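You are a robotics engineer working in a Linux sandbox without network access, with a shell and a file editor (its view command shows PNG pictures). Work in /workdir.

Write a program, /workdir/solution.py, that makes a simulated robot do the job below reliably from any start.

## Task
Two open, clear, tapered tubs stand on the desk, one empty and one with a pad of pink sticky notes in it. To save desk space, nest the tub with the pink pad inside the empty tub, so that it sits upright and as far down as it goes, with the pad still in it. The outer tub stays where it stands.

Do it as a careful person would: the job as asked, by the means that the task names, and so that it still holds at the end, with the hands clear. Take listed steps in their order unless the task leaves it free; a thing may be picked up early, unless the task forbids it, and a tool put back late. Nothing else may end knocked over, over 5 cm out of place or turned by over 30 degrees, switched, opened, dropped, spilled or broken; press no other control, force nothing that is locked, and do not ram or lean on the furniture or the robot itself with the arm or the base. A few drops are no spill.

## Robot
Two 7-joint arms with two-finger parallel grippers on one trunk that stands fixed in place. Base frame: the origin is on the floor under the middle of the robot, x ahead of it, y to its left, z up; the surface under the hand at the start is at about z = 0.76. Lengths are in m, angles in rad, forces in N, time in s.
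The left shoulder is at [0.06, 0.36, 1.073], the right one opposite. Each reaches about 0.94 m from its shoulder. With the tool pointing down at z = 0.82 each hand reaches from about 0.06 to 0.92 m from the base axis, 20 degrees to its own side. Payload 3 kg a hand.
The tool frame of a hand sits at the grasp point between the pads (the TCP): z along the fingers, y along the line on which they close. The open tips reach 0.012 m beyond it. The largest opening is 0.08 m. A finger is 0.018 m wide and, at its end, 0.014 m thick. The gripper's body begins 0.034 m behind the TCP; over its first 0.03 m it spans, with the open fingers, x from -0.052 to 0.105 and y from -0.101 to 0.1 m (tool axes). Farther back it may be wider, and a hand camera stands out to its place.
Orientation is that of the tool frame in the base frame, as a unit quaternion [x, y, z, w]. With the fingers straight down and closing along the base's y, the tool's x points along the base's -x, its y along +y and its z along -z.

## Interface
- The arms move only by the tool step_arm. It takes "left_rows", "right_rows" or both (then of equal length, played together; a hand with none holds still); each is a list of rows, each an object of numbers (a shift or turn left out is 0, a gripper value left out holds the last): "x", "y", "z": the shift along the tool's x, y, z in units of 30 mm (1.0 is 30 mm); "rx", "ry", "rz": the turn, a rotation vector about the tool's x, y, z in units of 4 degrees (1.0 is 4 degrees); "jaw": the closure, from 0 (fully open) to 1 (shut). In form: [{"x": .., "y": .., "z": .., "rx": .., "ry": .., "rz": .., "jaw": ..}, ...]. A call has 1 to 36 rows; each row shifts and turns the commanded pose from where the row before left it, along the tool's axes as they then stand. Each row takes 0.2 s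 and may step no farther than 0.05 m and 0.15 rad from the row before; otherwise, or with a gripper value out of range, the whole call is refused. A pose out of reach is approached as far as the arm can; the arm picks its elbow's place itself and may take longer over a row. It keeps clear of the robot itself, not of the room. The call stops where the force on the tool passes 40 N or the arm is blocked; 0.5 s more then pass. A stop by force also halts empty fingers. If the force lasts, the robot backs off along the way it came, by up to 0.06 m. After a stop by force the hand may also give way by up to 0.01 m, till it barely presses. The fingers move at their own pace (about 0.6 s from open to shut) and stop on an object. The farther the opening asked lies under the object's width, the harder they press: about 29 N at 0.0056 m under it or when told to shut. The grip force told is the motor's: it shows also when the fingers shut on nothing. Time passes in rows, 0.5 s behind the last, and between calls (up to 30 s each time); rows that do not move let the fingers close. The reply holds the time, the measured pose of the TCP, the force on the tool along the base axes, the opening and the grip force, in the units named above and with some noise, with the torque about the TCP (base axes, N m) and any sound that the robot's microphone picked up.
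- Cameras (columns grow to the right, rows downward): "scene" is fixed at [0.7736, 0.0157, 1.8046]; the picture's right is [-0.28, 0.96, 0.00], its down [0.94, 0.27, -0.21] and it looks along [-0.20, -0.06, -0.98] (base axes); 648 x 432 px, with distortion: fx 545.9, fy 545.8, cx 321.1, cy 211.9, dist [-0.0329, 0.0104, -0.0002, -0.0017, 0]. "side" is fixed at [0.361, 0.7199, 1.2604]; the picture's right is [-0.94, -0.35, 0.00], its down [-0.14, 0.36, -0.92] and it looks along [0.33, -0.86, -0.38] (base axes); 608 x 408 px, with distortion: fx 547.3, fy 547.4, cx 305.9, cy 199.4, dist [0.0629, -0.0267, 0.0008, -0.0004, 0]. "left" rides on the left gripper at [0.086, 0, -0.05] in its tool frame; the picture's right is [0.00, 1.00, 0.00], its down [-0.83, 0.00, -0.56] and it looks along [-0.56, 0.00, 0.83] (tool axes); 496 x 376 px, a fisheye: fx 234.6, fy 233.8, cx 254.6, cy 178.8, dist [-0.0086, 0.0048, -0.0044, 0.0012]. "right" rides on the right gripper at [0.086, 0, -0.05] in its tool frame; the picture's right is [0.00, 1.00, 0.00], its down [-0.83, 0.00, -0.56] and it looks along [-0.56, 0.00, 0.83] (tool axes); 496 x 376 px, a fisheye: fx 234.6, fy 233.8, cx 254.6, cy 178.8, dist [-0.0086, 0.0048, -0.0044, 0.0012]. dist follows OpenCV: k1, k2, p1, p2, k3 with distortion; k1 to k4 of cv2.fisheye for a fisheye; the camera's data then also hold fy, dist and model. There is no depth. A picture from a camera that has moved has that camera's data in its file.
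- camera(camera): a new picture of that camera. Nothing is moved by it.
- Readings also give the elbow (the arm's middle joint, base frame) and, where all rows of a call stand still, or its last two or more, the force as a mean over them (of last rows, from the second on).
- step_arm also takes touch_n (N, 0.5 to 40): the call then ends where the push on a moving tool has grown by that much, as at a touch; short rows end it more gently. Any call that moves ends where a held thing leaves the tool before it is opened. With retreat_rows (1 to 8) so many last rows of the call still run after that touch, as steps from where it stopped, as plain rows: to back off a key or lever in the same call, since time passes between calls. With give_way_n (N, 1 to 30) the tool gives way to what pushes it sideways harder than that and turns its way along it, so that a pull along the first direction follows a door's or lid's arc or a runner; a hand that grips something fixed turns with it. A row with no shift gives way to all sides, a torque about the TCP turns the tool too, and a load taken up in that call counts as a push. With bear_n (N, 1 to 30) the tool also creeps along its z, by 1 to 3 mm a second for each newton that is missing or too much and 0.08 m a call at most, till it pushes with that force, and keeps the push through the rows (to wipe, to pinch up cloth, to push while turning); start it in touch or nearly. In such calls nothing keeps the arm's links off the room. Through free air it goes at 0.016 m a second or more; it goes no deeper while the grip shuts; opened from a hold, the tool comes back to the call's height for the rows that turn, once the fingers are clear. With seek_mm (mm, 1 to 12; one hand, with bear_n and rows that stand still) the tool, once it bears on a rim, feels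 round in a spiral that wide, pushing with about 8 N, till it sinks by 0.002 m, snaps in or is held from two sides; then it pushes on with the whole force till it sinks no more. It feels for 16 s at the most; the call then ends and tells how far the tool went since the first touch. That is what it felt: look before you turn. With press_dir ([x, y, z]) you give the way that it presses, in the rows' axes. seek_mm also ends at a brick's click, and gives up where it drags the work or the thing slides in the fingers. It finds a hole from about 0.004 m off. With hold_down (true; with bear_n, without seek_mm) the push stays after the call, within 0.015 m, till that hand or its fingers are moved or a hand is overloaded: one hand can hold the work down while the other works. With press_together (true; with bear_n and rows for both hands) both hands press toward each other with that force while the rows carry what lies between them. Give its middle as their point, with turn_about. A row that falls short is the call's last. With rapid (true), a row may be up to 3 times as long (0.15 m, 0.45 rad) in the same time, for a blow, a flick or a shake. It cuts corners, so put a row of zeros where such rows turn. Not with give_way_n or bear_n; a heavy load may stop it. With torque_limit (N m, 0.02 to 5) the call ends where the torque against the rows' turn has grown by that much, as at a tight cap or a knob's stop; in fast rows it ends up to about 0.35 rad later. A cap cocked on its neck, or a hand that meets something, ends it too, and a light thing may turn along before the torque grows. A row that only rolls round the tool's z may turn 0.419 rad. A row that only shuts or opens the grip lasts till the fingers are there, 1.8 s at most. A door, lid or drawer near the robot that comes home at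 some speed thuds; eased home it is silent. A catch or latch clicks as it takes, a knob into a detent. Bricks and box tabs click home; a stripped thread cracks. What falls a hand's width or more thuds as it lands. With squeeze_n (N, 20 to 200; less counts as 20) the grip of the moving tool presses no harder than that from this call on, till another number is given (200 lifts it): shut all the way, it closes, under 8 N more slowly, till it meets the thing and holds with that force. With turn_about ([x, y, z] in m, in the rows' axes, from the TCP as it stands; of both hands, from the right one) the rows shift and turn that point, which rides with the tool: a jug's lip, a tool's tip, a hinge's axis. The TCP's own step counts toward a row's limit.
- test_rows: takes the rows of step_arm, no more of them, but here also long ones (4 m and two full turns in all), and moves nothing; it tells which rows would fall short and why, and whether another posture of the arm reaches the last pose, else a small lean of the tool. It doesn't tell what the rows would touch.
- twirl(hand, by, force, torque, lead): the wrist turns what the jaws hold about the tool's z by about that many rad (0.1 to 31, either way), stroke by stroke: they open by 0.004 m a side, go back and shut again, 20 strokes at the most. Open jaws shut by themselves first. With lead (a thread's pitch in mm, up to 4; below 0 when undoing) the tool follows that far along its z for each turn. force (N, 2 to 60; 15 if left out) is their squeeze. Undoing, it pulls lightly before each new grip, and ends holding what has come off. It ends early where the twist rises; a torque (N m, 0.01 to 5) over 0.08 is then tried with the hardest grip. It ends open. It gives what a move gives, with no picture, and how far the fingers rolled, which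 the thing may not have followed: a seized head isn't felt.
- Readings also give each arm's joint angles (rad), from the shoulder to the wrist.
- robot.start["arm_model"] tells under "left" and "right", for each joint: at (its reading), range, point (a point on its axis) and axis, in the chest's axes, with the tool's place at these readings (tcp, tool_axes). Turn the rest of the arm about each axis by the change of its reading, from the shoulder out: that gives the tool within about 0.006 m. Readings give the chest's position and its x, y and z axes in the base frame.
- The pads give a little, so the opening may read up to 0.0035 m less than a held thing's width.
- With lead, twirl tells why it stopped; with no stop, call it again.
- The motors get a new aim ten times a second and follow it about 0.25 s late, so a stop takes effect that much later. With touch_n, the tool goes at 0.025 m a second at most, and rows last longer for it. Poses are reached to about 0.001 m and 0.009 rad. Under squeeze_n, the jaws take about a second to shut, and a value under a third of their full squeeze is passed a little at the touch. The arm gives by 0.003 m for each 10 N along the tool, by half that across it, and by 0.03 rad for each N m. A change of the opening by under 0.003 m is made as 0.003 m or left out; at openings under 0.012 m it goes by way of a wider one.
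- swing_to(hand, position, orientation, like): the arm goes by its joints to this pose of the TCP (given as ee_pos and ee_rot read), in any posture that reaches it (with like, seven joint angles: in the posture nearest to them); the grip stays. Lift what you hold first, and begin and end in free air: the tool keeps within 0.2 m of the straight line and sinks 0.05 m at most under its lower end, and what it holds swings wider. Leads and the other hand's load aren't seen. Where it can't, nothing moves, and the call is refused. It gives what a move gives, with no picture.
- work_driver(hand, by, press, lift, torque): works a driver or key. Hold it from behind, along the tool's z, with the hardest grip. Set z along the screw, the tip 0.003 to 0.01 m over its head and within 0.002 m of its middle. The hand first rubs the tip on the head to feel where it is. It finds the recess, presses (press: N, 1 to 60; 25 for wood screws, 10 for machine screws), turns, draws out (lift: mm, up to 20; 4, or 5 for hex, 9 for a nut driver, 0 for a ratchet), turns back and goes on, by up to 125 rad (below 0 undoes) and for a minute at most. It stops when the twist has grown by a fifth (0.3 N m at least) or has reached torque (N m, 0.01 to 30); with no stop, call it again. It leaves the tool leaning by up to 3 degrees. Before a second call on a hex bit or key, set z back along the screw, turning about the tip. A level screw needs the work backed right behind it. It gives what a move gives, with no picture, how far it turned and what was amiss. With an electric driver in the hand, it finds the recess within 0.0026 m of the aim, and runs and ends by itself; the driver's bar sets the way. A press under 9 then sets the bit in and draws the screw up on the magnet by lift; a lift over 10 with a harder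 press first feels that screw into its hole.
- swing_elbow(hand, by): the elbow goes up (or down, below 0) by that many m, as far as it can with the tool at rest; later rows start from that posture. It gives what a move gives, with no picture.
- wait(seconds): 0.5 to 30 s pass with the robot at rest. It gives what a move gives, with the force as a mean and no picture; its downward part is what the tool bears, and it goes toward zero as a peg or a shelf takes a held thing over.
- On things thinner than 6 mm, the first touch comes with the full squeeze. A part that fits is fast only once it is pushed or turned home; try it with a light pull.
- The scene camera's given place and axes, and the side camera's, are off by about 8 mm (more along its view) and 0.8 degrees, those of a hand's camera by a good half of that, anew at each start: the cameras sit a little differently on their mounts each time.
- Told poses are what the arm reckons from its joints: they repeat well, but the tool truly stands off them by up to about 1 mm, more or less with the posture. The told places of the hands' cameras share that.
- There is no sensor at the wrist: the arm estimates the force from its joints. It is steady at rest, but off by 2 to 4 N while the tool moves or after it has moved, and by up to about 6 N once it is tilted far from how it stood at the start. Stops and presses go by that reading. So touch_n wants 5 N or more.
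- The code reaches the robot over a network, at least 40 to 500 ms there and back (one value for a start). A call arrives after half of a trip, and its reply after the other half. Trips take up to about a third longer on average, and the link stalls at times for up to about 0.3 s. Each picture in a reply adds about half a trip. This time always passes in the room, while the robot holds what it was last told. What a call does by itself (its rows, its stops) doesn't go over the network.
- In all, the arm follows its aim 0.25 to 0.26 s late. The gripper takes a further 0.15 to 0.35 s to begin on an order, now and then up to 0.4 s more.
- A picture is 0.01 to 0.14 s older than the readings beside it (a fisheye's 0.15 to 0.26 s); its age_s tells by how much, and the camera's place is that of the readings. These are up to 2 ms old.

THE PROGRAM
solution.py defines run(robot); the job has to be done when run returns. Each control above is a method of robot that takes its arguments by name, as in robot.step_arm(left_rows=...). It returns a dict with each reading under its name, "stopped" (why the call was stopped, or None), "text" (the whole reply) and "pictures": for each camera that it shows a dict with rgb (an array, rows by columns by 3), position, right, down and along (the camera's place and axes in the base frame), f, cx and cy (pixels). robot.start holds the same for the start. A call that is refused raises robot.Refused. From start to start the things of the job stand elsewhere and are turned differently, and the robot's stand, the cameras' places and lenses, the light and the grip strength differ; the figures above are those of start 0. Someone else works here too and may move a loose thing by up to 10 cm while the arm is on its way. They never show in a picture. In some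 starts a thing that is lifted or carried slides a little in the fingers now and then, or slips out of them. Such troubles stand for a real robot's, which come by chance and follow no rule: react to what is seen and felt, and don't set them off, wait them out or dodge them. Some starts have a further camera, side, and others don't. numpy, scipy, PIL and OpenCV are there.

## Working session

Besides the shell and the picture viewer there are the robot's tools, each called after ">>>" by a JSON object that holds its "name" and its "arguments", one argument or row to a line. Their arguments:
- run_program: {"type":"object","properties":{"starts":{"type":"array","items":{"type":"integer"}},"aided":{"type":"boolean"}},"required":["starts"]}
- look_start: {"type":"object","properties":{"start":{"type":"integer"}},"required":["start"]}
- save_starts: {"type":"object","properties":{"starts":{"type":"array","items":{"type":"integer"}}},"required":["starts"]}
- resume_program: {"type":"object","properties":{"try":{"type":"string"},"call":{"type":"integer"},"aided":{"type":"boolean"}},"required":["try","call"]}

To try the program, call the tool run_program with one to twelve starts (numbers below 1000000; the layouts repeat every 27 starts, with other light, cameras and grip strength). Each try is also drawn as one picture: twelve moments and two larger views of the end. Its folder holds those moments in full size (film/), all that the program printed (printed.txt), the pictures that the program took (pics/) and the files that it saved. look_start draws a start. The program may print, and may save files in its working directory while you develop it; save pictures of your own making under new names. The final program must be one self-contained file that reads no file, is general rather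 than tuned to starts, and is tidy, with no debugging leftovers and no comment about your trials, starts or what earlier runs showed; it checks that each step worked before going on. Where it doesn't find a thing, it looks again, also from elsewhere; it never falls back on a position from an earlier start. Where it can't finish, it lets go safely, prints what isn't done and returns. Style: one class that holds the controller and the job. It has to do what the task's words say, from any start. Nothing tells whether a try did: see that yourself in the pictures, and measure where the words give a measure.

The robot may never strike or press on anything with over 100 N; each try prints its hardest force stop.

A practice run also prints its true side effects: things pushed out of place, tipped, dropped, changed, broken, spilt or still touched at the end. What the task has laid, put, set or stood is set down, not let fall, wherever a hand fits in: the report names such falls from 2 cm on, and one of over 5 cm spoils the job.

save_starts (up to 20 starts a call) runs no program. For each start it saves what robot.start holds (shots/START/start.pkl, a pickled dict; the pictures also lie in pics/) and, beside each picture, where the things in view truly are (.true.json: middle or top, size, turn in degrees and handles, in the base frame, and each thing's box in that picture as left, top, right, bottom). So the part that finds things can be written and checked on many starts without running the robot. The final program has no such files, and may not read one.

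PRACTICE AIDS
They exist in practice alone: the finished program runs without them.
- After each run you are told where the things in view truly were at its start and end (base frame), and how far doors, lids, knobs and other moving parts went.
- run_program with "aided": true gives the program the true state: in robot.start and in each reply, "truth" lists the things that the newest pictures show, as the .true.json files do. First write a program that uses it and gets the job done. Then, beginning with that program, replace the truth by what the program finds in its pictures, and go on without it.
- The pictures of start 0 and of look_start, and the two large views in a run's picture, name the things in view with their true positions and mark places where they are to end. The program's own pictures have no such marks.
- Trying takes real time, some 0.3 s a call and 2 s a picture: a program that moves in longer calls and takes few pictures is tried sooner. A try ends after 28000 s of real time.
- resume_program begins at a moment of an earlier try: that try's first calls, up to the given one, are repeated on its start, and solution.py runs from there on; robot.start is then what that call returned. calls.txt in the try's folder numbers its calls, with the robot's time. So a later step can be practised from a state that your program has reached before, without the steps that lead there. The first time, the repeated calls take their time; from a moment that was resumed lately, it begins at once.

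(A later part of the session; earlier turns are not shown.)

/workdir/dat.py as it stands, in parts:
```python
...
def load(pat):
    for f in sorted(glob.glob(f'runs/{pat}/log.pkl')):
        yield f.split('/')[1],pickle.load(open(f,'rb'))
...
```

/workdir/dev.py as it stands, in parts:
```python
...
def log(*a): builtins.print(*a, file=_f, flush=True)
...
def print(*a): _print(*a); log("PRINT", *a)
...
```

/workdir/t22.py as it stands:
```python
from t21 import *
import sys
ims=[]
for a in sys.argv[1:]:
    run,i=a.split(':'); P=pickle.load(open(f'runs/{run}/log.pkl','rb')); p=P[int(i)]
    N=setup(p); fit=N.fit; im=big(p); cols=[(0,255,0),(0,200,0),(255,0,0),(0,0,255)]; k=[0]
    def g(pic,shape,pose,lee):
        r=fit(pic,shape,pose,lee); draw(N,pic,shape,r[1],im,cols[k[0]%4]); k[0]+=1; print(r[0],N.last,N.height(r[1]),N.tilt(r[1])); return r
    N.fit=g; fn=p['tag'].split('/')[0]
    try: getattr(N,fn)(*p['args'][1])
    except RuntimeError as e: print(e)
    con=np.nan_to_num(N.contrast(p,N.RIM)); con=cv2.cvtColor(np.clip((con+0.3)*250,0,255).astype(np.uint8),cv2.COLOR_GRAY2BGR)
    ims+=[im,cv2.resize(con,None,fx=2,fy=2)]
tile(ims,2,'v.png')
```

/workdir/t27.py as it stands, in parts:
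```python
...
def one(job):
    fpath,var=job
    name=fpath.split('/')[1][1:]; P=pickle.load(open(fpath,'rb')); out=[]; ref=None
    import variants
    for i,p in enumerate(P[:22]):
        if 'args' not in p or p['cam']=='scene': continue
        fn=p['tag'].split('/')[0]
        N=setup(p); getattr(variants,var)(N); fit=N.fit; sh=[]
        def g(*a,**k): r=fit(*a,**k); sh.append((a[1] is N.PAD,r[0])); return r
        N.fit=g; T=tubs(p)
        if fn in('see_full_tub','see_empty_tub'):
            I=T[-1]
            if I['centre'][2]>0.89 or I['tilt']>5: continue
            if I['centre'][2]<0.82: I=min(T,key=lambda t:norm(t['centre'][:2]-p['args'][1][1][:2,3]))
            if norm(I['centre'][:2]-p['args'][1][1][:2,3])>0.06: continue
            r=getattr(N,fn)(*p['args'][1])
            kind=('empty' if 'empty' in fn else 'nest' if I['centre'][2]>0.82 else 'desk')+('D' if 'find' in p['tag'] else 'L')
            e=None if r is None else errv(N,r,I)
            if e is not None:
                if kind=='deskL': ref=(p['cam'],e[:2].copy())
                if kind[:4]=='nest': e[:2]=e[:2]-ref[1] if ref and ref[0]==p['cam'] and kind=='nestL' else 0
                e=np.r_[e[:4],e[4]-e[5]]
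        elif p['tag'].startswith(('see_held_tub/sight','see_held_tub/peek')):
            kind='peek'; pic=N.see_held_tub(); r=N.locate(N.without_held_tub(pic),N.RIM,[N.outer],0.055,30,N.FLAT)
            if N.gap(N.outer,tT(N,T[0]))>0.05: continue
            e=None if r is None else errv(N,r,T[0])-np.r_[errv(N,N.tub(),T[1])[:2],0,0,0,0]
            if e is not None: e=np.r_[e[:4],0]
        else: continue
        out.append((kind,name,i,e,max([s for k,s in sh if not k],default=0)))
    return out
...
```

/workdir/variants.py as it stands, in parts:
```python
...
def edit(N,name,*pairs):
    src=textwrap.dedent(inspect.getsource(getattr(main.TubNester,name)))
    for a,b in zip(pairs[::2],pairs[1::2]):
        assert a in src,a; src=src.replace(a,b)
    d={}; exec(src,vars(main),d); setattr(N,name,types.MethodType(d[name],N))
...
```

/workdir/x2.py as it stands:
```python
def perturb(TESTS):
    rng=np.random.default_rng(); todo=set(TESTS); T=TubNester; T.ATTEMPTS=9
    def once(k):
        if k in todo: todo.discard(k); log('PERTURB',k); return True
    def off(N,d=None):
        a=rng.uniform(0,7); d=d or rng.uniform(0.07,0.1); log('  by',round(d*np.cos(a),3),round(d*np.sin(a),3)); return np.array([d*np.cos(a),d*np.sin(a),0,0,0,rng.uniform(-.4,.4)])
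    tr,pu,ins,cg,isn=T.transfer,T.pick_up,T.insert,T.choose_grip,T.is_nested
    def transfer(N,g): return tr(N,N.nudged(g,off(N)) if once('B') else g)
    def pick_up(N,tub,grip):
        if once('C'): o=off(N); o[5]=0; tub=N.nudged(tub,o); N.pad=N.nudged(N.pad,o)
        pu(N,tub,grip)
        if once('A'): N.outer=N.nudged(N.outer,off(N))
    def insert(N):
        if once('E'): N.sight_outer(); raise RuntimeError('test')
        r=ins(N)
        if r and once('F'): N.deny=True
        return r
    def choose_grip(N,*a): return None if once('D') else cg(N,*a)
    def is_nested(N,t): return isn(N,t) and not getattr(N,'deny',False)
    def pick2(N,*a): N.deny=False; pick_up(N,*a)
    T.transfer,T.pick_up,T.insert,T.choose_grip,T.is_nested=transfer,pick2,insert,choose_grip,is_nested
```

>>> {"name": "run_program", "arguments": {
  "starts": [40,46,47,50,51,52],
  "aided": true
}}

```text
start 40: the program ran to its end; ended at 46 s after 23 calls; force stops 0; side effects: none; picture: runs/019_start40/film.png
truly, at the start (base frame, m): storage box middle [0.7, 0.15, 0.811], turned -90.0 degrees; storage box middle [0.66, -0.188, 0.811], turned -131.0 degrees; sticky notes middle [0.7, 0.15, 0.769], turned -90.0 degrees; felt label key middle [0.896, -0.263, 0.813], slid to -0.0 (shut 0.0, open 0.003); brush label key middle [0.896, -0.23, 0.813], slid to -0.0 (shut 0.0, open 0.003); label printer power switch middle [0.914, -0.256, 0.815], slid to 0.0 (shut 0.0, open 0.014); black label key middle [0.896, -0.197, 0.813], slid to -0.0 (shut 0.0, open 0.003)
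truly, at the end (base frame, m): storage box middle [0.7, 0.15, 0.811], turned -90.0 degrees; storage box middle [0.66, -0.188, 0.811], turned -131.0 degrees; sticky notes middle [0.7, 0.15, 0.769], turned -90.0 degrees; brush pen cap middle [0.854, 0.226, 0.766], turned 93.0 degrees; brush pen cap middle [0.859, 0.283, 0.766], turned 87.0 degrees; fineliner cap middle [0.853, 0.321, 0.766], turned 92.0 degrees; drawing pen cap middle [0.844, 0.375, 0.766], turned 85.0 degrees; drawing pen cap middle [0.852, 0.396, 0.766], turned 94.0 degrees; fineliner middle [0.907, 0.323, 0.765], turned 92.0 degrees; brush pen middle [0.93, 0.23, 0.766], turned 93.0 degrees; drawing pen middle [0.9, 0.37, 0.766], turned 85.0 degrees; brush pen middle [0.935, 0.279, 0.766], turned 87.0 degrees; fineliner cap middle [0.896, 0.476, 0.898], turned 96.0 degrees; lettering pen cap middle [0.891, 0.477, 0.854], turned 95.0 degrees; drawing pen middle [0.908, 0.4, 0.766], turned 94.0 degrees; drawing pen cap middle [0.889, 0.494, 0.809], turned 98.0 degrees
truly, parts that move: felt label key slides from 0 (shut) to 3 (open) mm: -0 at the start, -0 to -0 on the way, -0 at the end; brush label key slides from 0 (shut) to 3 (open) mm: -0 at the start, -0 to -0 on the way, -0 at the end; label printer power switch slides from 0 (shut) to 14 (open) mm: 0 at the start, 0 to 0 on the way, 0 at the end; black label key slides from 0 (shut) to 3 (open) mm: -0 at the start, -0 to -0 on the way, -0 at the end; journal cover turns from 0 (shut) to 184 (open) degrees: -0 at the start, -0 to -0 on the way, -0 at the end; label printer lid turns from 0 (shut) to 105 (open) degrees: -0 at the start, -0 to -0 on the way, -0 at the end
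Starting again: the tub moved as the hand came down.
Not done: the tubs were not seen to be nested; the right hand did not get where it was sent.

start 46: the program ran to its end; ended at 120 s after 62 calls; force stops 0; side effects: none; picture: runs/019_start46/film.png
truly, at the start (base frame, m): storage box middle [0.65, 0.2, 0.811], turned -90.0 degrees; storage box middle [0.615, -0.269, 0.811], turned -49.0 degrees; sticky notes middle [0.65, 0.2, 0.769], turned -90.0 degrees; fineliner cap middle [0.846, 0.526, 0.898], turned 96.0 degrees; felt label key middle [0.846, -0.213, 0.813], slid to -0.0 (shut 0.0, open 0.003); brush label key middle [0.846, -0.18, 0.813], slid to -0.0 (shut 0.0, open 0.003); fineliner cap middle [0.844, 0.538, 0.898], turned 93.0 degrees; black label key middle [0.846, -0.147, 0.813], slid to -0.0 (shut 0.0, open 0.003); label printer power switch middle [0.865, -0.206, 0.815], slid to 0.0 (shut 0.0, open 0.014); brush pen cap middle [0.804, 0.277, 0.766], turned 93.0 degrees; fineliner cap middle [0.844, 0.55, 0.898], turned 88.0 degrees; brush pen cap middle [0.809, 0.333, 0.766], turned 87.0 degrees
truly, at the end (base frame, m): storage box middle [0.615, -0.269, 0.881], turned -48.0 degrees; storage box middle [0.615, -0.269, 0.811], turned -48.0 degrees; sticky notes middle [0.616, -0.27, 0.839], turned -49.0 degrees
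truly, parts that move: felt label key slides from 0 (shut) to 3 (open) mm: -0 at the start, -0 to -0 on the way, -0 at the end; brush label key slides from 0 (shut) to 3 (open) mm: -0 at the start, -0 to -0 on the way, -0 at the end; black label key slides from 0 (shut) to 3 (open) mm: -0 at the start, -0 to -0 on the way, -0 at the end; label printer power switch slides from 0 (shut) to 14 (open) mm: 0 at the start, 0 to 0 on the way, 0 at the end; journal cover turns from 0 (shut) to 184 (open) degrees: -0 at the start, -0 to -0 on the way, -0 at the end; label printer lid turns from 0 (shut) to 105 (open) degrees: -0 at the start, -0 to -0 on the way, -0 at the end
Starting again: the tub moved as the hand came down.
Done: the tub with the pad sits upright and fully down in the other.

start 47: the program ran to its end; ended at 154 s after 86 calls; force stops 0; side effects: none; picture: runs/019_start47/film.png
truly, at the start (base frame, m): storage box middle [0.7, 0.15, 0.811], turned -90.0 degrees; storage box middle [0.669, -0.26, 0.811], turned 142.0 degrees; sticky notes middle [0.7, 0.15, 0.769], turned -90.0 degrees; felt label key middle [0.896, -0.263, 0.813], slid to -0.0 (shut 0.0, open 0.003); brush label key middle [0.896, -0.23, 0.813], slid to -0.0 (shut 0.0, open 0.003)
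truly, at the end (base frame, m): storage box middle [0.669, -0.262, 0.881], turned -37.0 degrees; storage box middle [0.669, -0.262, 0.811], turned 143.0 degrees; sticky notes middle [0.67, -0.263, 0.839], turned -38.0 degrees
truly, parts that move: felt label key slides from 0 (shut) to 3 (open) mm: -0 at the start, -0 to -0 on the way, -0 at the end; brush label key slides from 0 (shut) to 3 (open) mm: -0 at the start, -0 to -0 on the way, -0 at the end; journal cover turns from 0 (shut) to 184 (open) degrees: -0 at the start, -0 to -0 on the way, -0 at the end; black label key slides from 0 (shut) to 3 (open) mm: -0 at the start, -0 to -0 on the way, -0 at the end; label printer power switch slides from 0 (shut) to 14 (open) mm: 0 at the start, 0 to 0 on the way, 0 at the end; label printer lid turns from 0 (shut) to 105 (open) degrees: -0 at the start, -0 to -0 on the way, -0 at the end
Starting again: the tub moved as the hand came down.
Starting again: the tub moved as the hand came down.
Done: the tub with the pad sits upright and fully down in the other.

start 50: the program ran to its end; ended at 117 s after 62 calls; force stops 0; side effects: none; picture: runs/019_start50/film.png
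truly, at the start (base frame, m): storage box middle [0.65, 0.15, 0.811], turned -90.0 degrees; storage box middle [0.637, -0.312, 0.811], turned 104.0 degrees; sticky notes middle [0.65, 0.15, 0.769], turned -90.0 degrees; brush pen cap middle [0.804, 0.226, 0.766], turned 93.0 degrees; brush pen cap middle [0.809, 0.283, 0.766], turned 87.0 degrees; fineliner cap middle [0.803, 0.321, 0.766], turned 92.0 degrees; brush pen middle [0.88, 0.23, 0.766], turned 93.0 degrees; drawing pen cap middle [0.794, 0.375, 0.766], turned 85.0 degrees; journal cover middle [0.88, -0.035, 0.776], turned to -0.0 degrees (shut 0.0, open 184.0); bullet journal middle [0.88, -0.035, 0.767], turned -90.0 degrees; fineliner middle [0.857, 0.323, 0.765], turned 92.0 degrees; drawing pen cap middle [0.802, 0.396, 0.766], turned 94.0 degrees; brush pen middle [0.885, 0.279, 0.766], turned 87.0 degrees; fineliner cap middle [0.846, 0.476, 0.898], turned 96.0 degrees
truly, at the end (base frame, m): storage box middle [0.636, -0.312, 0.881], turned -76.0 degrees; storage box middle [0.636, -0.311, 0.811], turned 104.0 degrees; sticky notes middle [0.636, -0.312, 0.839], turned -76.0 degrees
truly, parts that move: journal cover turns from 0 (shut) to 184 (open) degrees: -0 at the start, -0 to -0 on the way, -0 at the end; felt label key slides from 0 (shut) to 3 (open) mm: -0 at the start, -0 to -0 on the way, -0 at the end; brush label key slides from 0 (shut) to 3 (open) mm: -0 at the start, -0 to -0 on the way, -0 at the end; label printer power switch slides from 0 (shut) to 14 (open) mm: 0 at the start, 0 to 0 on the way, 0 at the end; black label key slides from 0 (shut) to 3 (open) mm: -0 at the start, -0 to -0 on the way, -0 at the end; label printer lid turns from 0 (shut) to 105 (open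) degrees: -0 at the start, -0 to -0 on the way, -0 at the end
Starting again: the tub moved as the hand came down.
Done: the tub with the pad sits upright and fully down in the other.

start 51: the program ran to its end; ended at 191 s after 92 calls; force stops 0; side effects: none; picture: runs/019_start51/film.png
truly, at the start (base frame, m): storage box middle [0.75, 0.2, 0.811], turned -90.0 degrees; storage box middle [0.706, -0.092, 0.811], turned -165.0 degrees; sticky notes middle [0.75, 0.2, 0.769], turned -90.0 degrees
truly, at the end (base frame, m): storage box middle [0.706, -0.094, 0.881], turned -165.0 degrees; storage box middle [0.706, -0.094, 0.811], turned -165.0 degrees
truly, parts that move: journal cover turns from 0 (shut) to 184 (open) degrees: -0 at the start, -0 to -0 on the way, -0 at the end; black label key slides from 0 (shut) to 3 (open) mm: -0 at the start, -0 to -0 on the way, -0 at the end; brush label key slides from 0 (shut) to 3 (open) mm: -0 at the start, -0 to -0 on the way, -0 at the end; felt label key slides from 0 (shut) to 3 (open) mm: -0 at the start, -0 to -0 on the way, -0 at the end; label printer power switch slides from 0 (shut) to 14 (open) mm: 0 at the start, 0 to 0 on the way, 0 at the end; label printer lid turns from 0 (shut) to 105 (open) degrees: -0 at the start, -0 to -0 on the way, -0 at the end
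Starting again: the tub moved as the hand came down.
Starting again: the empty tub is out of reach with this grip.
Done: the tub with the pad sits upright and fully down in the other.

start 52: the program ran to its end; ended at 306 s after 148 calls; force stops 1, the hardest at 52 N; side effects: none; picture: runs/019_start52/film.png
truly, at the start (base frame, m): storage box middle [0.65, 0.1, 0.811], turned -90.0 degrees; storage box middle [0.6, -0.311, 0.811], turned 161.0 degrees; sticky notes middle [0.65, 0.1, 0.769], turned -90.0 degrees
truly, at the end (base frame, m): storage box middle [0.599, -0.313, 0.881], turned -20.0 degrees; storage box middle [0.599, -0.313, 0.811], turned 160.0 degrees; sticky notes middle [0.606, -0.297, 0.839], turned -21.0 degrees
truly, parts that move: journal cover turns from 0 (shut) to 184 (open) degrees: -0 at the start, -0 to -0 on the way, -0 at the end; felt label key slides from 0 (shut) to 3 (open) mm: -0 at the start, -0 to -0 on the way, -0 at the end; brush label key slides from 0 (shut) to 3 (open) mm: -0 at the start, -0 to -0 on the way, -0 at the end; black label key slides from 0 (shut) to 3 (open) mm: -0 at the start, -0 to -0 on the way, -0 at the end; label printer power switch slides from 0 (shut) to 14 (open) mm: 0 at the start, 0 to 0 on the way, 0 at the end; label printer lid turns from 0 (shut) to 105 (open) degrees: -0 at the start, -0 to -0 on the way, -0 at the end
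Starting again: the tub moved as the hand came down.
Starting again: stopped in row 5 (right hand): the force on the tool passed its limit at 52 N (the readings are from after the stop); the commanded pose is now the measured one.
Starting again: the tub moved as the hand came down.
Starting again: the pad can't be seen in the lifted tub.
While putting the tub back: something is in the way of setting the tub down.
Done: the tub with the pad sits upright and fully down in the other.
```

```bash
cd /workdir; for s in 40 47 51; do echo == $s; cut -c1-150 runs/019_start$s/log.txt | sed 's/ pad z0.0 t0.0//; s/z0.0 tilt0.0.0//' | head -24; done
```

```text
== 40
5 see_full_tub err[-11.7 6.8 0.0] yaw0.3  (660,-188,811,-131,0) (700,150,811,-90,0)
PERTURB B
  by 0.048 0.057
13 see_empty_tub err[-1.1 -0.7 0.0] yaw0.5 
13 choose_grip ('left', -1, np.float64(-0.07))
21 see_full_tub err[-7.6 7.9 0.0] yaw0.7  (660,-188,811,-131,0) (700,150,811,-90,0)
31 see_empty_tub err[-0.9 -0.5 0.0] yaw0.6 
31 choose_grip ('right', 1, np.float64(-0.07))
36 see_full_tub err[-0.5 0.0 0.0] yaw0.3  (660,-188,811,-131,0) (700,150,811,-90,0)
PERTURB C
  by 0.028 0.067
PRINT Starting again: the tub moved as the hand came down.
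PRINT Not done: the tubs were not seen to be nested; the right hand did not get where it was sent.
END 46.1 (660,-188,811,-131,0) (700,150,811,-90,0)
== 47
4 see_full_tub err[-5.7 -3.6 0.0] yaw0.1  (669,-260,811,142,0) (700,150,811,-90,0)
PERTURB B
  by -0.066 -0.037
12 see_empty_tub err[-2.0 1.3 0.0] yaw-0.3 
12 choose_grip ('right', 1, np.float64(-0.07))
16 see_full_tub err[10.3 2.4 6.9] yaw-89.6 z7.3 tilt7.8/0 pad z-0.5 t11.8 (669,-260,811,142,0) (700,150,811,-90,0)
21 see_empty_tub err[-1.9 1.3 -0.0] yaw-0.1 
21 choose_grip ('right', -1, np.float64(0.07))
24 see_full_tub err[-2.4 1.9 0.0] yaw-0.1  (669,-260,811,142,0) (700,150,811,-90,0)
28 see_empty_tub err[-2.6 0.4 0.0] yaw-0.1 
28 choose_grip ('right', 1, np.float64(-0.07))
33 see_full_tub err[-2.4 1.2 0.0] yaw0.5  (669,-260,811,142,0) (700,150,811,-90,0)
PERTURB C
  by 0.015 -0.076
PRINT Starting again: the tub moved as the hand came down.
42 recover (669,-260,811,142,0) (700,150,811,-90,0)
51 see_full_tub err[-6.2 -3.5 0.0] yaw-0.1  (669,-260,811,142,0) (700,150,811,-90,0)
58 see_empty_tub err[-1.6 0.5 0.0] yaw-0.8 
58 choose_grip ('right', 1, np.float64(-0.07))
64 see_full_tub err[4.8 1.3 0.0] yaw-0.0  (669,-260,811,142,0) (700,150,811,-90,0)
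PRINT Starting again: the tub moved as the hand came down.
74 recover (669,-260,811,142,0) (700,150,811,-90,0)
83 see_full_tub err[-6.7 -4.9 -0.0] yaw-0.1  (669,-260,811,142,0) (700,150,811,-90,0)
90 see_empty_tub err[-1.2 2.2 -0.0] yaw-0.3 
== 51
6 see_full_tub err[0.8 -3.7 0.0] yaw0.0  (706,-92,811,-165,0) (750,200,811,-90,0)
PERTURB B
  by 0.056 0.043
15 see_empty_tub err[-0.9 -4.1 0.0] yaw-0.1 
15 choose_grip ('left', 1, np.float64(-0.07))
24 see_full_tub err[0.3 -2.7 0.0] yaw-0.1  (706,-92,811,-165,0) (750,200,811,-90,0)
34 see_empty_tub err[-0.9 -4.0 -0.0] yaw-0.5 
34 choose_grip ('left', -1, np.float64(-0.07))
44 see_full_tub err[-0.3 -1.9 0.0] yaw-0.0  (706,-92,811,-165,0) (750,200,811,-90,0)
PERTURB C
  by 0.074 0.035
PRINT Starting again: the tub moved as the hand came down.
53 recover (706,-92,811,-165,0) (750,200,811,-90,0)
59 see_full_tub err[0.5 -2.7 0.0] yaw0.1  (706,-92,811,-165,0) (750,200,811,-90,0)
68 see_empty_tub err[-0.4 -4.7 -0.0] yaw-0.4 
68 choose_grip ('left', -1, np.float64(-0.07))
77 see_full_tub err[0.0 -2.0 0.0] yaw-0.0  (706,-92,811,-165,0) (750,200,811,-90,0)
92 see_held_tub err[0.5 -3.2 -0.1] yaw-0.1 z132.9 tilt0.9/1 w3.3
PERTURB A
  by 0.097 0.01
PRINT Starting again: the empty tub is out of reach with this grip.
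96 see_held_tub err[0.8 -2.6 -0.9] yaw-0.0 z135.1 tilt0.1/0 w3.0
102 lower_to False z12.8 (706,-92,811,-165,0) (750,199,824,-90,0)
   stop 105.2 stopped in row 12 (left hand): the force on the tool changed by as much as was asked; the 
```

```bash
cd /workdir && cut -c1-170 runs/019_start52/log.txt | sed 's/ pad z0.0 t0.0//; s/z0.0 tilt0.0.0//' | head -50; tail -5 runs/019_start40/calls.txt | cut -c1-200
```

```text
4 see_full_tub err[0.7 -4.2 0.0] yaw-0.1  (600,-311,811,161,0) (650,100,811,-90,0)
PERTURB B
  by 0.039 -0.068
12 see_empty_tub err[2.5 -15.7 0.0] yaw-1.1 
12 choose_grip ('right', 1, np.float64(-0.07))
18 see_full_tub err[3.9 -16.8 0.0] yaw0.3  (600,-311,811,161,0) (650,100,811,-90,0)
24 see_empty_tub err[2.0 -14.8 0.0] yaw-1.2 
24 choose_grip ('right', 1, np.float64(-0.07))
30 see_full_tub err[3.3 -15.9 0.0] yaw-0.1  (600,-311,811,161,0) (650,100,811,-90,0)
PERTURB C
  by 0.05 -0.074
PRINT Starting again: the tub moved as the hand came down.
40 recover (600,-311,811,161,0) (650,100,811,-90,0)
51 see_full_tub err[1.7 -4.8 0.0] yaw0.0  (600,-311,811,161,0) (650,100,811,-90,0)
59 see_empty_tub err[2.1 -14.9 0.0] yaw-0.9 
59 choose_grip ('right', 1, np.float64(-0.07))
65 see_full_tub err[3.0 -14.8 0.0] yaw-0.3  (600,-311,811,161,0) (650,100,811,-90,0)
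   stop 72.0 stopped in row 5 (right hand): the force on the tool passed its limit at 52 N (the reading
PRINT Starting again: stopped in row 5 (right hand): the force on the tool passed its limit at 52 N (the readings are from after the stop); the commanded pose is now the 
76 recover (600,-311,811,161,0) (651,101,811,-90,0)
86 see_full_tub err[1.1 -4.5 0.0] yaw-0.2  (600,-311,811,161,0) (651,101,811,-90,0)
94 see_empty_tub err[2.3 -14.8 0.0] yaw-1.1 
94 choose_grip ('right', 1, np.float64(-0.07))
100 see_full_tub err[3.6 -14.5 0.0] yaw-0.2  (600,-311,811,161,0) (651,101,811,-90,0)
PRINT Starting again: the tub moved as the hand came down.
112 recover (600,-311,811,161,0) (693,98,811,-93,0)
122 see_full_tub err[6.3 -2.9 0.0] yaw1.6  (600,-311,811,161,0) (693,98,811,-93,0)
131 see_empty_tub None
135 see_empty_tub None
145 see_empty_tub err[3.9 -14.1 0.0] yaw-1.6 
145 choose_grip ('right', 1, np.float64(-0.07))
151 see_full_tub err[3.3 -15.1 0.0] yaw0.3  (600,-311,811,161,0) (693,98,811,-93,0)
171 see_held_tub UNSEEN err[4.1 -23.7 25.7] yaw0.3 z133.7 tilt0.5/17 w8.2
PRINT Starting again: the pad can't be seen in the lifted tub.
179 see_held_tub UNSEEN err[4.5 -22.9 24.4] yaw-0.2 z135.4 tilt0.3/15 w7.7
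   stop 184.7 stopped in row 25 (right hand): the force on the tool changed by as much as was asked; the
185 lower_to True z22.3 (600,-311,811,161,0) (691,99,818,-93,8)
PRINT While putting the tub back: something is in the way of setting the tub down.
192 see_held_tub err[3.6 -11.7 0.2] yaw0.3 z120.6 tilt7.4/8 w5.3
198 lower_to False z12.6 (600,-311,811,161,0) (713,157,822,-93,0)
   stop 200.4 stopped in row 11 (right hand): the force on the tool changed by as much as was asked; the
200 lower_to True z1.5 (600,-311,811,161,0) (713,158,811,-93,0)
208 recover (600,-311,811,161,0) (710,158,811,-93,0)
218 see_full_tub err[0.9 -4.5 0.0] yaw0.4  (600,-311,811,161,0) (710,158,811,-93,0)
226 see_empty_tub err[2.3 -14.6 0.0] yaw-1.0 
226 choose_grip ('right', 1, np.float64(-0.07))
232 see_full_tub err[3.5 -14.2 0.0] yaw-0.3  (600,-311,811,161,0) (710,158,811,-93,0)
248 see_held_tub err[3.1 -14.0 -0.3] yaw-0.3 z134.7 tilt0.8/0 w2.9
PERTURB A
  by -0.065 -0.052
19 41.6 s step_arm
20 41.7 s camera
21 42.9 s step_arm
22 44.8 s step_arm
23 46.1 s step_arm
```

```bash
cd /workdir && python - <<'EOF'
import pickle
P=pickle.load(open('runs/019_start47/log.pkl','rb'))
print([(i,p['read']['t']) for i,p in enumerate(P) if p['tag'].startswith('see_full_tub/tr')])
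P=pickle.load(open('runs/019_start52/log.pkl','rb'))
print([(i,p['tag'][:8],p['read']['t']) for i,p in enumerate(P) if p['tag'].startswith(('pick','see_held','see_emp'))][:28])
EOF
sed -i 's/tile(ims,2,.v.png.)/tile([cv2.resize(i,None,fx=0.7,fy=0.7,interpolation=cv2.INTER_AREA) for i in ims],2,"v.png")/' t22.py; python t22.py 019_start47:4 019_start47:16 | cut -c1-130
```

```text
[(4, 16.2), (7, 24.2), (10, 33.3), (17, 63.7), (25, 95.7), (35, 146.6)]
[(3, 'see_empt', 12.3), (6, 'see_empt', 23.8), (8, 'pick_up/', 35.7), (13, 'see_empt', 59.0), (15, 'pick_up/', 69.8), (19, 'see_empt', 93.9), (21, 'pick_up/', 104.9), (22, 'pick_up/', 107.3), (26, 'see_empt', 131.0), (27, 'see_empt', 135.4), (29, 'see_empt', 144.6), (31, 'pick_up/', 155.8), (32, 'pick_up/', 158.2), (33, 'pick_up/', 160.6), (34, 'see_held', 165.1), (35, 'see_held', 166.9), (36, 'see_held', 168.8), (37, 'see_held', 173.2), (38, 'see_held', 175.0), (39, 'see_held', 176.8), (40, 'see_held', 189.9), (44, 'see_empt', 226.2), (46, 'pick_up/', 237.1), (47, 'pick_up/', 239.4), (48, 'pick_up/', 241.8), (49, 'see_held', 246.2), (50, 'see_held', 255.1), (52, 'see_held', 271.3)]
0 (0, np.int64(48), np.float64(0.0)) 0.0 8.537736462515939e-07
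0.3541666666666667 (17, np.int64(48), np.float64(8.0)) 0.05780478654056942 1.3297569816490469
0.9583333333333334 (46, np.int64(48), np.float64(22.977988631295165)) -0.0004873773366296241 11.845663971111433
0.3541666666666667 (17, np.int64(48), np.float64(8.0)) 0.06287998813625795 4.590722030802234
0.46875 (45, np.int64(96), np.float64(18.322506609177196)) -0.0019995860840646973 9.4084056838703
0.6875 (66, np.int64(96), np.float64(29.454740363697038)) 0.007072075363652952 7.826604468647568
0.4270833333333333 (41, np.int64(96), np.float64(17.160863796494596)) -0.002367712765514063 13.486791518457675
0.6979166666666666 (67, np.int64(96), np.float64(29.707939064983304)) 0.00733259914847062 7.824561171174513
0.8333333333333334 (80, np.int64(96), np.float64(32.09006755716367)) 0.0016095873204371447 0.05652645235066829
0.5416666666666666 (52, np.int64(96), np.float64(19.997149175761944)) -0.02388091078918897 0.09112068228356449
0.8333333333333334 (80, np.int64(96), np.float64(32.09006755716367)) 0.0016012291744105234 0.060048151125052976
0.5625 (54, np.int64(96), np.float64(18.965936794814894)) -0.022897042187134398 0.18684620562691082
```

View /workdir/v.png

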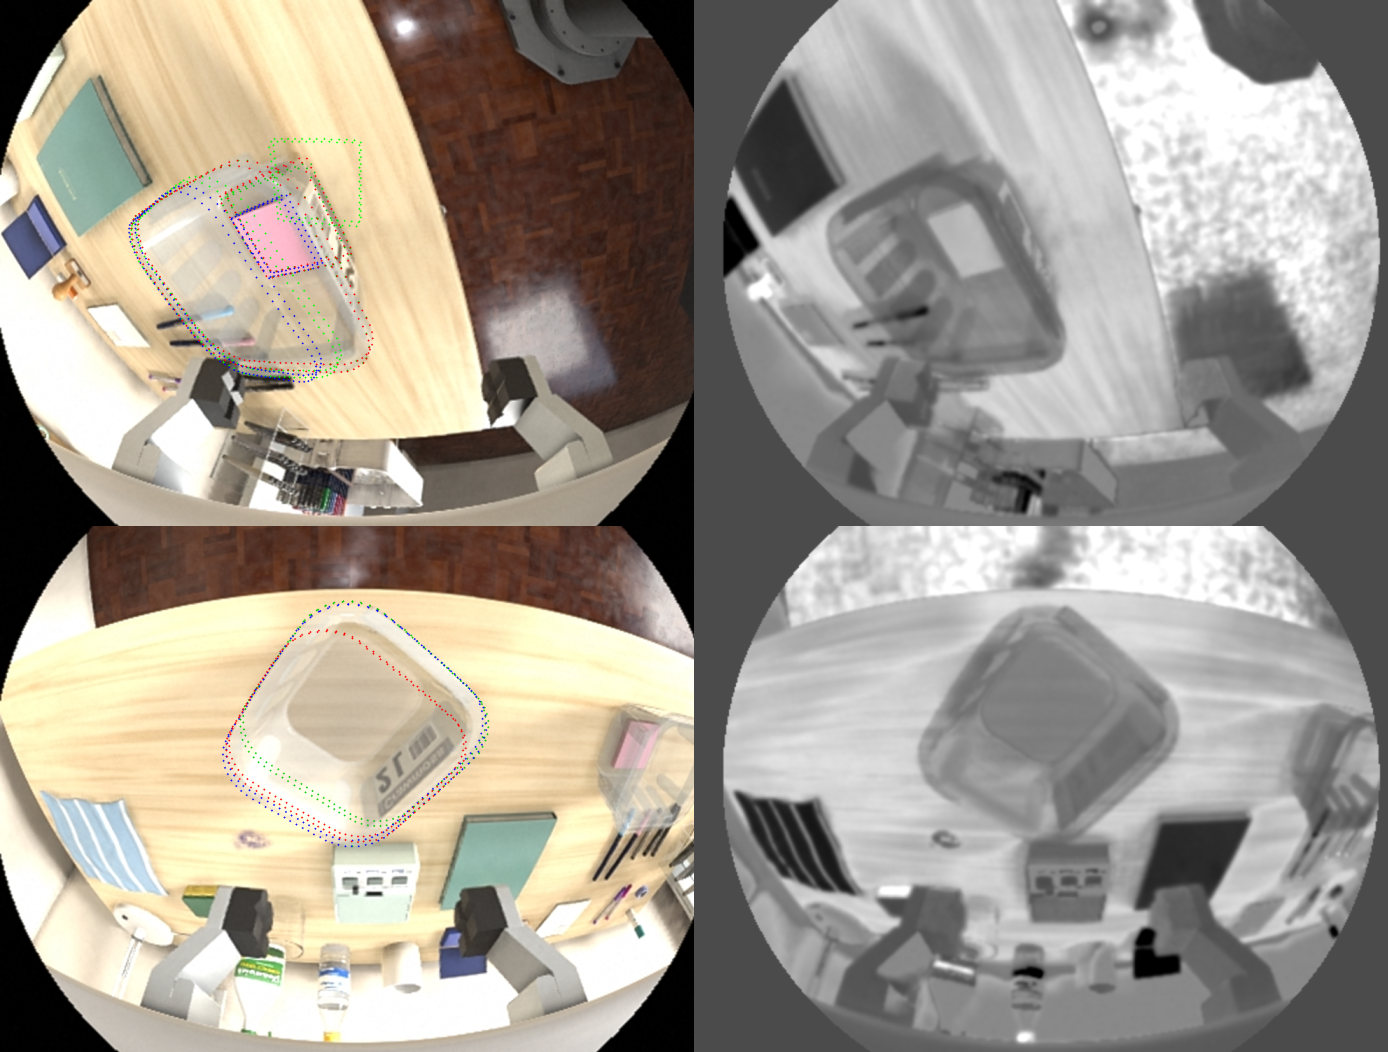

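```bash
cd /workdir && python t22.py 019_start47:17 019_start52:26 | cut -c1-130
```

```text
1.0 (48, np.int64(48), np.float64(23.999999999999993)) 0.0023374230496143733 0.5925796938269882
0 (0, np.int64(48), np.float64(0.0)) 0.07000000000000006 0.0
1.0 (48, np.int64(48), np.float64(23.999999999999993)) 0.002349919293242464 0.5849870154358865
0.4166666666666667 (20, np.int64(48), np.float64(8.000363408280592)) 0.07955632483107411 1.110487962231684
0.6666666666666666 (64, np.int64(96), np.float64(27.815639436728617)) 0.004282526320815272 2.4675269797006214
0.5208333333333334 (50, np.int64(96), np.float64(17.333952740665467)) -0.0028266381597567003 2.997591778584165
0.6666666666666666 (64, np.int64(96), np.float64(27.815639436728617)) 0.004234612475111699 2.4443006831002374
0.53125 (51, np.int64(96), np.float64(18.154010996858144)) -0.002638723945231236 2.856341503004691
0.625 (60, np.int64(96), np.float64(27.265878404220707)) -0.009140868680341918 0.03952981843893978
0.4375 (42, np.int64(96), np.float64(13.859734966083803)) 0.004733708991289998 0.005056140307167551
0.625 (60, np.int64(96), np.float64(27.265878404220707)) -0.009106945238104847 0.03611117886632964
0.4583333333333333 (44, np.int64(96), np.float64(12.77283071917423)) 0.004711406315834776 0.030276199477282894
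```

View /workdir/v.png

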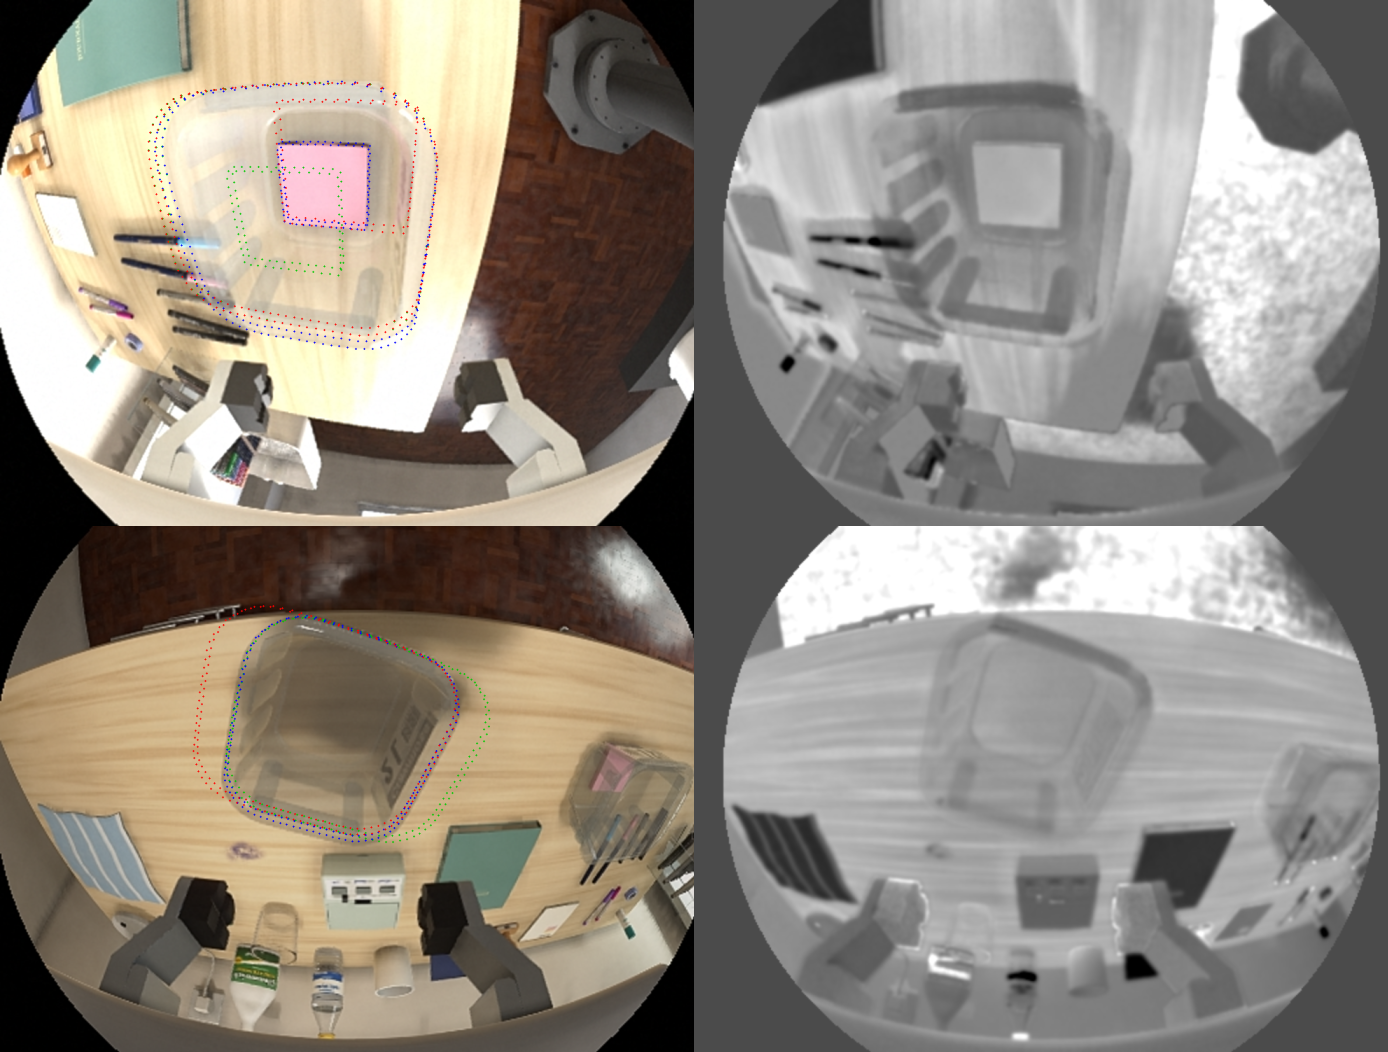

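```bash
cd /workdir && sed -i 's/enumerate(P\[:22\])/enumerate(P[:48 if "019" in fpath else 22])/' t27.py && cat >> variants.py <<'EOF'
def luma(g): return lambda N: edit(N,'contrast','red - blue + glare',f'red - blue + glare + {g} * red')
l10=luma(0.1); l20=luma(0.2)
def soft(N): edit(N,'edge_offsets','top[:, 0] / 0.01 - 0.5','top[:, 0] / 0.007 - 0.5')
def soft5(N): edit(N,'edge_offsets','top[:, 0] / 0.01 - 0.5','top[:, 0] / 0.005 - 0.5')
EOF
time python t27.py base l10 l20 soft soft5 | cut -c1-200 | sed 's/  */ /g'
```

```text
== base
emptyD 60 sd [ 4.5 5.5 0.0 0.6 0.0] max [ 13.0 15.7 0.0 1.6 0.0] low [(0.42, '18:43', 3), (0.62, '19:52', 26), (0.69, '19:52', 29)] None 2
deskD 51 sd [ 4.7 4.1 0.0 0.5 0.0] max [ 12.8 10.9 0.0 1.6 0.0] low [(0.74, '18:49', 1), (0.75, '19:46', 1), (0.81, '14:5', 1)] None 0
deskL 51 sd [ 4.8 5.3 0.0 0.3 0.0] max [ 13.3 15.9 0.0 0.8 0.0] low [(0.67, '19:47', 17), (0.78, '15:33', 4), (0.78, '18:48', 4)] None 0
peek 52 sd [ 3.0 2.1 0.2 0.6 0.0] max [ 11.5 12.8 0.8 2.0 0.0] low [(0.72, '14:20', 9), (0.73, '15:26', 9), (0.76, '15:27', 21)] None 0
nestL 39 sd [ 1.0 0.8 1.2 0.5 0.6] max [ 2.4 2.2 3.3 1.3 1.1] low [(0.67, '14:4', 12), (0.67, '18:43', 16), (0.67, '19:50', 23)] None 0
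nestD 4 sd [ 0.0 0.0 1.7 0.3 0.5] max [ 0.0 0.0 3.3 0.7 1.6] low [(0.6, '18:43', 18), (0.72, '14:4', 17), (0.79, '14:23', 14)] None 0
== l10
emptyD 60 sd [ 4.5 5.7 0.0 0.5 0.0] max [ 13.1 15.8 0.0 1.2 0.0] low [(0.49, '18:43', 3), (0.66, '19:52', 26), (0.73, '19:52', 29)] None 1
deskD 51 sd [ 4.6 4.1 0.0 0.4 0.0] max [ 12.6 10.7 0.0 1.2 0.0] low [(0.82, '19:52', 24), (0.84, '18:45', 1), (0.84, '18:49', 1)] None 0
deskL 51 sd [ 4.7 5.3 0.0 0.3 0.0] max [ 13.3 15.4 0.0 0.7 0.0] low [(0.66, '19:47', 17), (0.77, '18:48', 4), (0.78, '19:51', 13)] None 0
peek 52 sd [ 3.1 2.2 0.2 0.8 0.0] max [ 11.6 12.8 0.7 2.5 0.0] low [(0.51, '18:41', 9), (0.62, '15:30', 13), (0.64, '15:12', 12)] None 1
nestL 39 sd [ 0.9 0.9 1.2 0.5 0.6] max [ 2.5 2.7 3.2 1.4 1.2] low [(0.66, '19:50', 23), (0.67, '14:4', 12), (0.67, '18:43', 16)] None 0
nestD 4 sd [ 0.0 0.0 1.6 0.3 0.4] max [ 0.0 0.0 3.1 0.7 1.4] low [(0.59, '18:43', 18), (0.72, '14:4', 17), (0.78, '14:23', 14)] None 0
== l20
emptyD 60 sd [ 4.5 5.7 0.0 0.5 0.0] max [ 13.2 15.8 0.0 1.2 0.0] low [(0.49, '18:43', 3), (0.76, '19:52', 29), (0.77, '14:7', 3)] None 1
deskD 51 sd [ 4.6 4.1 0.0 0.3 0.0] max [ 12.4 10.5 0.0 1.1 0.0] low [(0.82, '19:52', 24), (0.83, '19:46', 10), (0.84, '15:36', 1)] None 0
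deskL 51 sd [ 4.7 5.3 0.0 0.3 0.0] max [ 13.0 15.3 0.0 0.7 0.0] low [(0.62, '19:47', 17), (0.75, '19:51', 13), (0.76, '18:48', 4)] None 0
peek 52 sd [ 3.2 2.2 0.2 0.8 0.0] max [ 11.7 12.9 0.7 3.3 0.0] low [(0.0, '15:27', 9), (0.44, '15:30', 9), (0.49, '18:41', 9)] None 4
nestL 39 sd [ 0.9 0.9 1.3 0.5 0.6] max [ 2.6 3.2 3.2 1.4 1.5] low [(0.67, '14:4', 12), (0.67, '18:43', 16), (0.67, '19:50', 23)] None 0
nestD 4 sd [ 0.0 0.0 1.5 0.3 0.3] max [ 0.0 0.0 2.9 0.7 1.2] low [(0.55, '18:43', 18), (0.72, '14:4', 17), (0.79, '14:23', 14)] None 0
== soft
emptyD 60 sd [ 4.5 5.7 0.0 0.6 0.0] max [ 13.0 15.7 0.0 1.5 0.0] low [(0.48, '18:43', 3), (0.75, '19:52', 29), (0.76, '14:7', 3)] None 1
deskD 51 sd [ 4.7 4.1 0.0 0.5 0.0] max [ 12.7 10.9 0.0 1.5 0.0] low [(0.79, '18:49', 1), (0.82, '18:45', 1), (0.83, '19:46', 1)] None 0
deskL 51 sd [ 4.8 5.3 0.0 0.3 0.0] max [ 13.3 15.9 0.0 0.8 0.0] low [(0.7, '19:47', 17), (0.78, '18:48', 4), (0.78, '19:51', 23)] None 0
peek 52 sd [ 3.0 2.1 0.2 0.6 0.0] max [ 11.5 12.8 0.8 2.0 0.0] low [(0.72, '14:20', 9), (0.74, '15:26', 9), (0.78, '15:27', 21)] None 0
nestL 39 sd [ 0.9 0.8 1.2 0.5 0.6] max [ 2.4 2.2 3.3 1.3 1.2] low [(0.67, '19:50', 23), (0.68, '14:4', 12), (0.69, '14:4', 13)] None 0
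nestD 4 sd [ 0.0 0.0 1.8 0.3 0.7] max [ 0.0 0.0 3.6 0.6 1.9] low [(0.71, '18:43', 18), (0.73, '14:4', 17), (0.8, '14:23', 14)] None 0
== soft5
emptyD 60 sd [ 4.5 5.7 0.0 0.6 0.0] max [ 13.0 15.7 0.0 1.3 0.0] low [(0.52, '18:43', 3), (0.73, '19:52', 29), (0.78, '14:7', 3)] None 1
deskD 51 sd [ 4.7 4.1 0.0 0.4 0.0] max [ 12.8 10.9 0.0 1.4 0.0] low [(0.79, '18:49', 1), (0.81, '18:45', 1), (0.83, '19:46', 1)] None 0
deskL 51 sd [ 4.8 5.3 0.0 0.3 0.0] max [ 13.3 15.9 0.0 0.8 0.0] low [(0.71, '19:47', 17), (0.77, '19:51', 23), (0.78, '18:48', 4)] None 0
peek 52 sd [ 3.0 2.1 0.2 0.6 0.0] max [ 11.4 12.9 0.8 2.0 0.0] low [(0.72, '14:20', 9), (0.76, '15:26', 9), (0.78, '14:4', 9)] None 0
nestL 39 sd [ 0.9 0.8 1.3 0.5 0.6] max [ 2.4 2.2 3.4 1.3 1.1] low [(0.69, '18:43', 16), (0.69, '19:50', 23), (0.7, '14:4', 12)] None 0
nestD 4 sd [ 0.0 0.0 1.9 0.3 0.7] max [ 0.0 0.0 3.8 0.6 1.9] low [(0.74, '14:4', 17), (0.74, '18:43', 18), (0.8, '14:23', 14)] None 0
real	2m59.969s
user	4m52.363s
sys	0m18.369s
```

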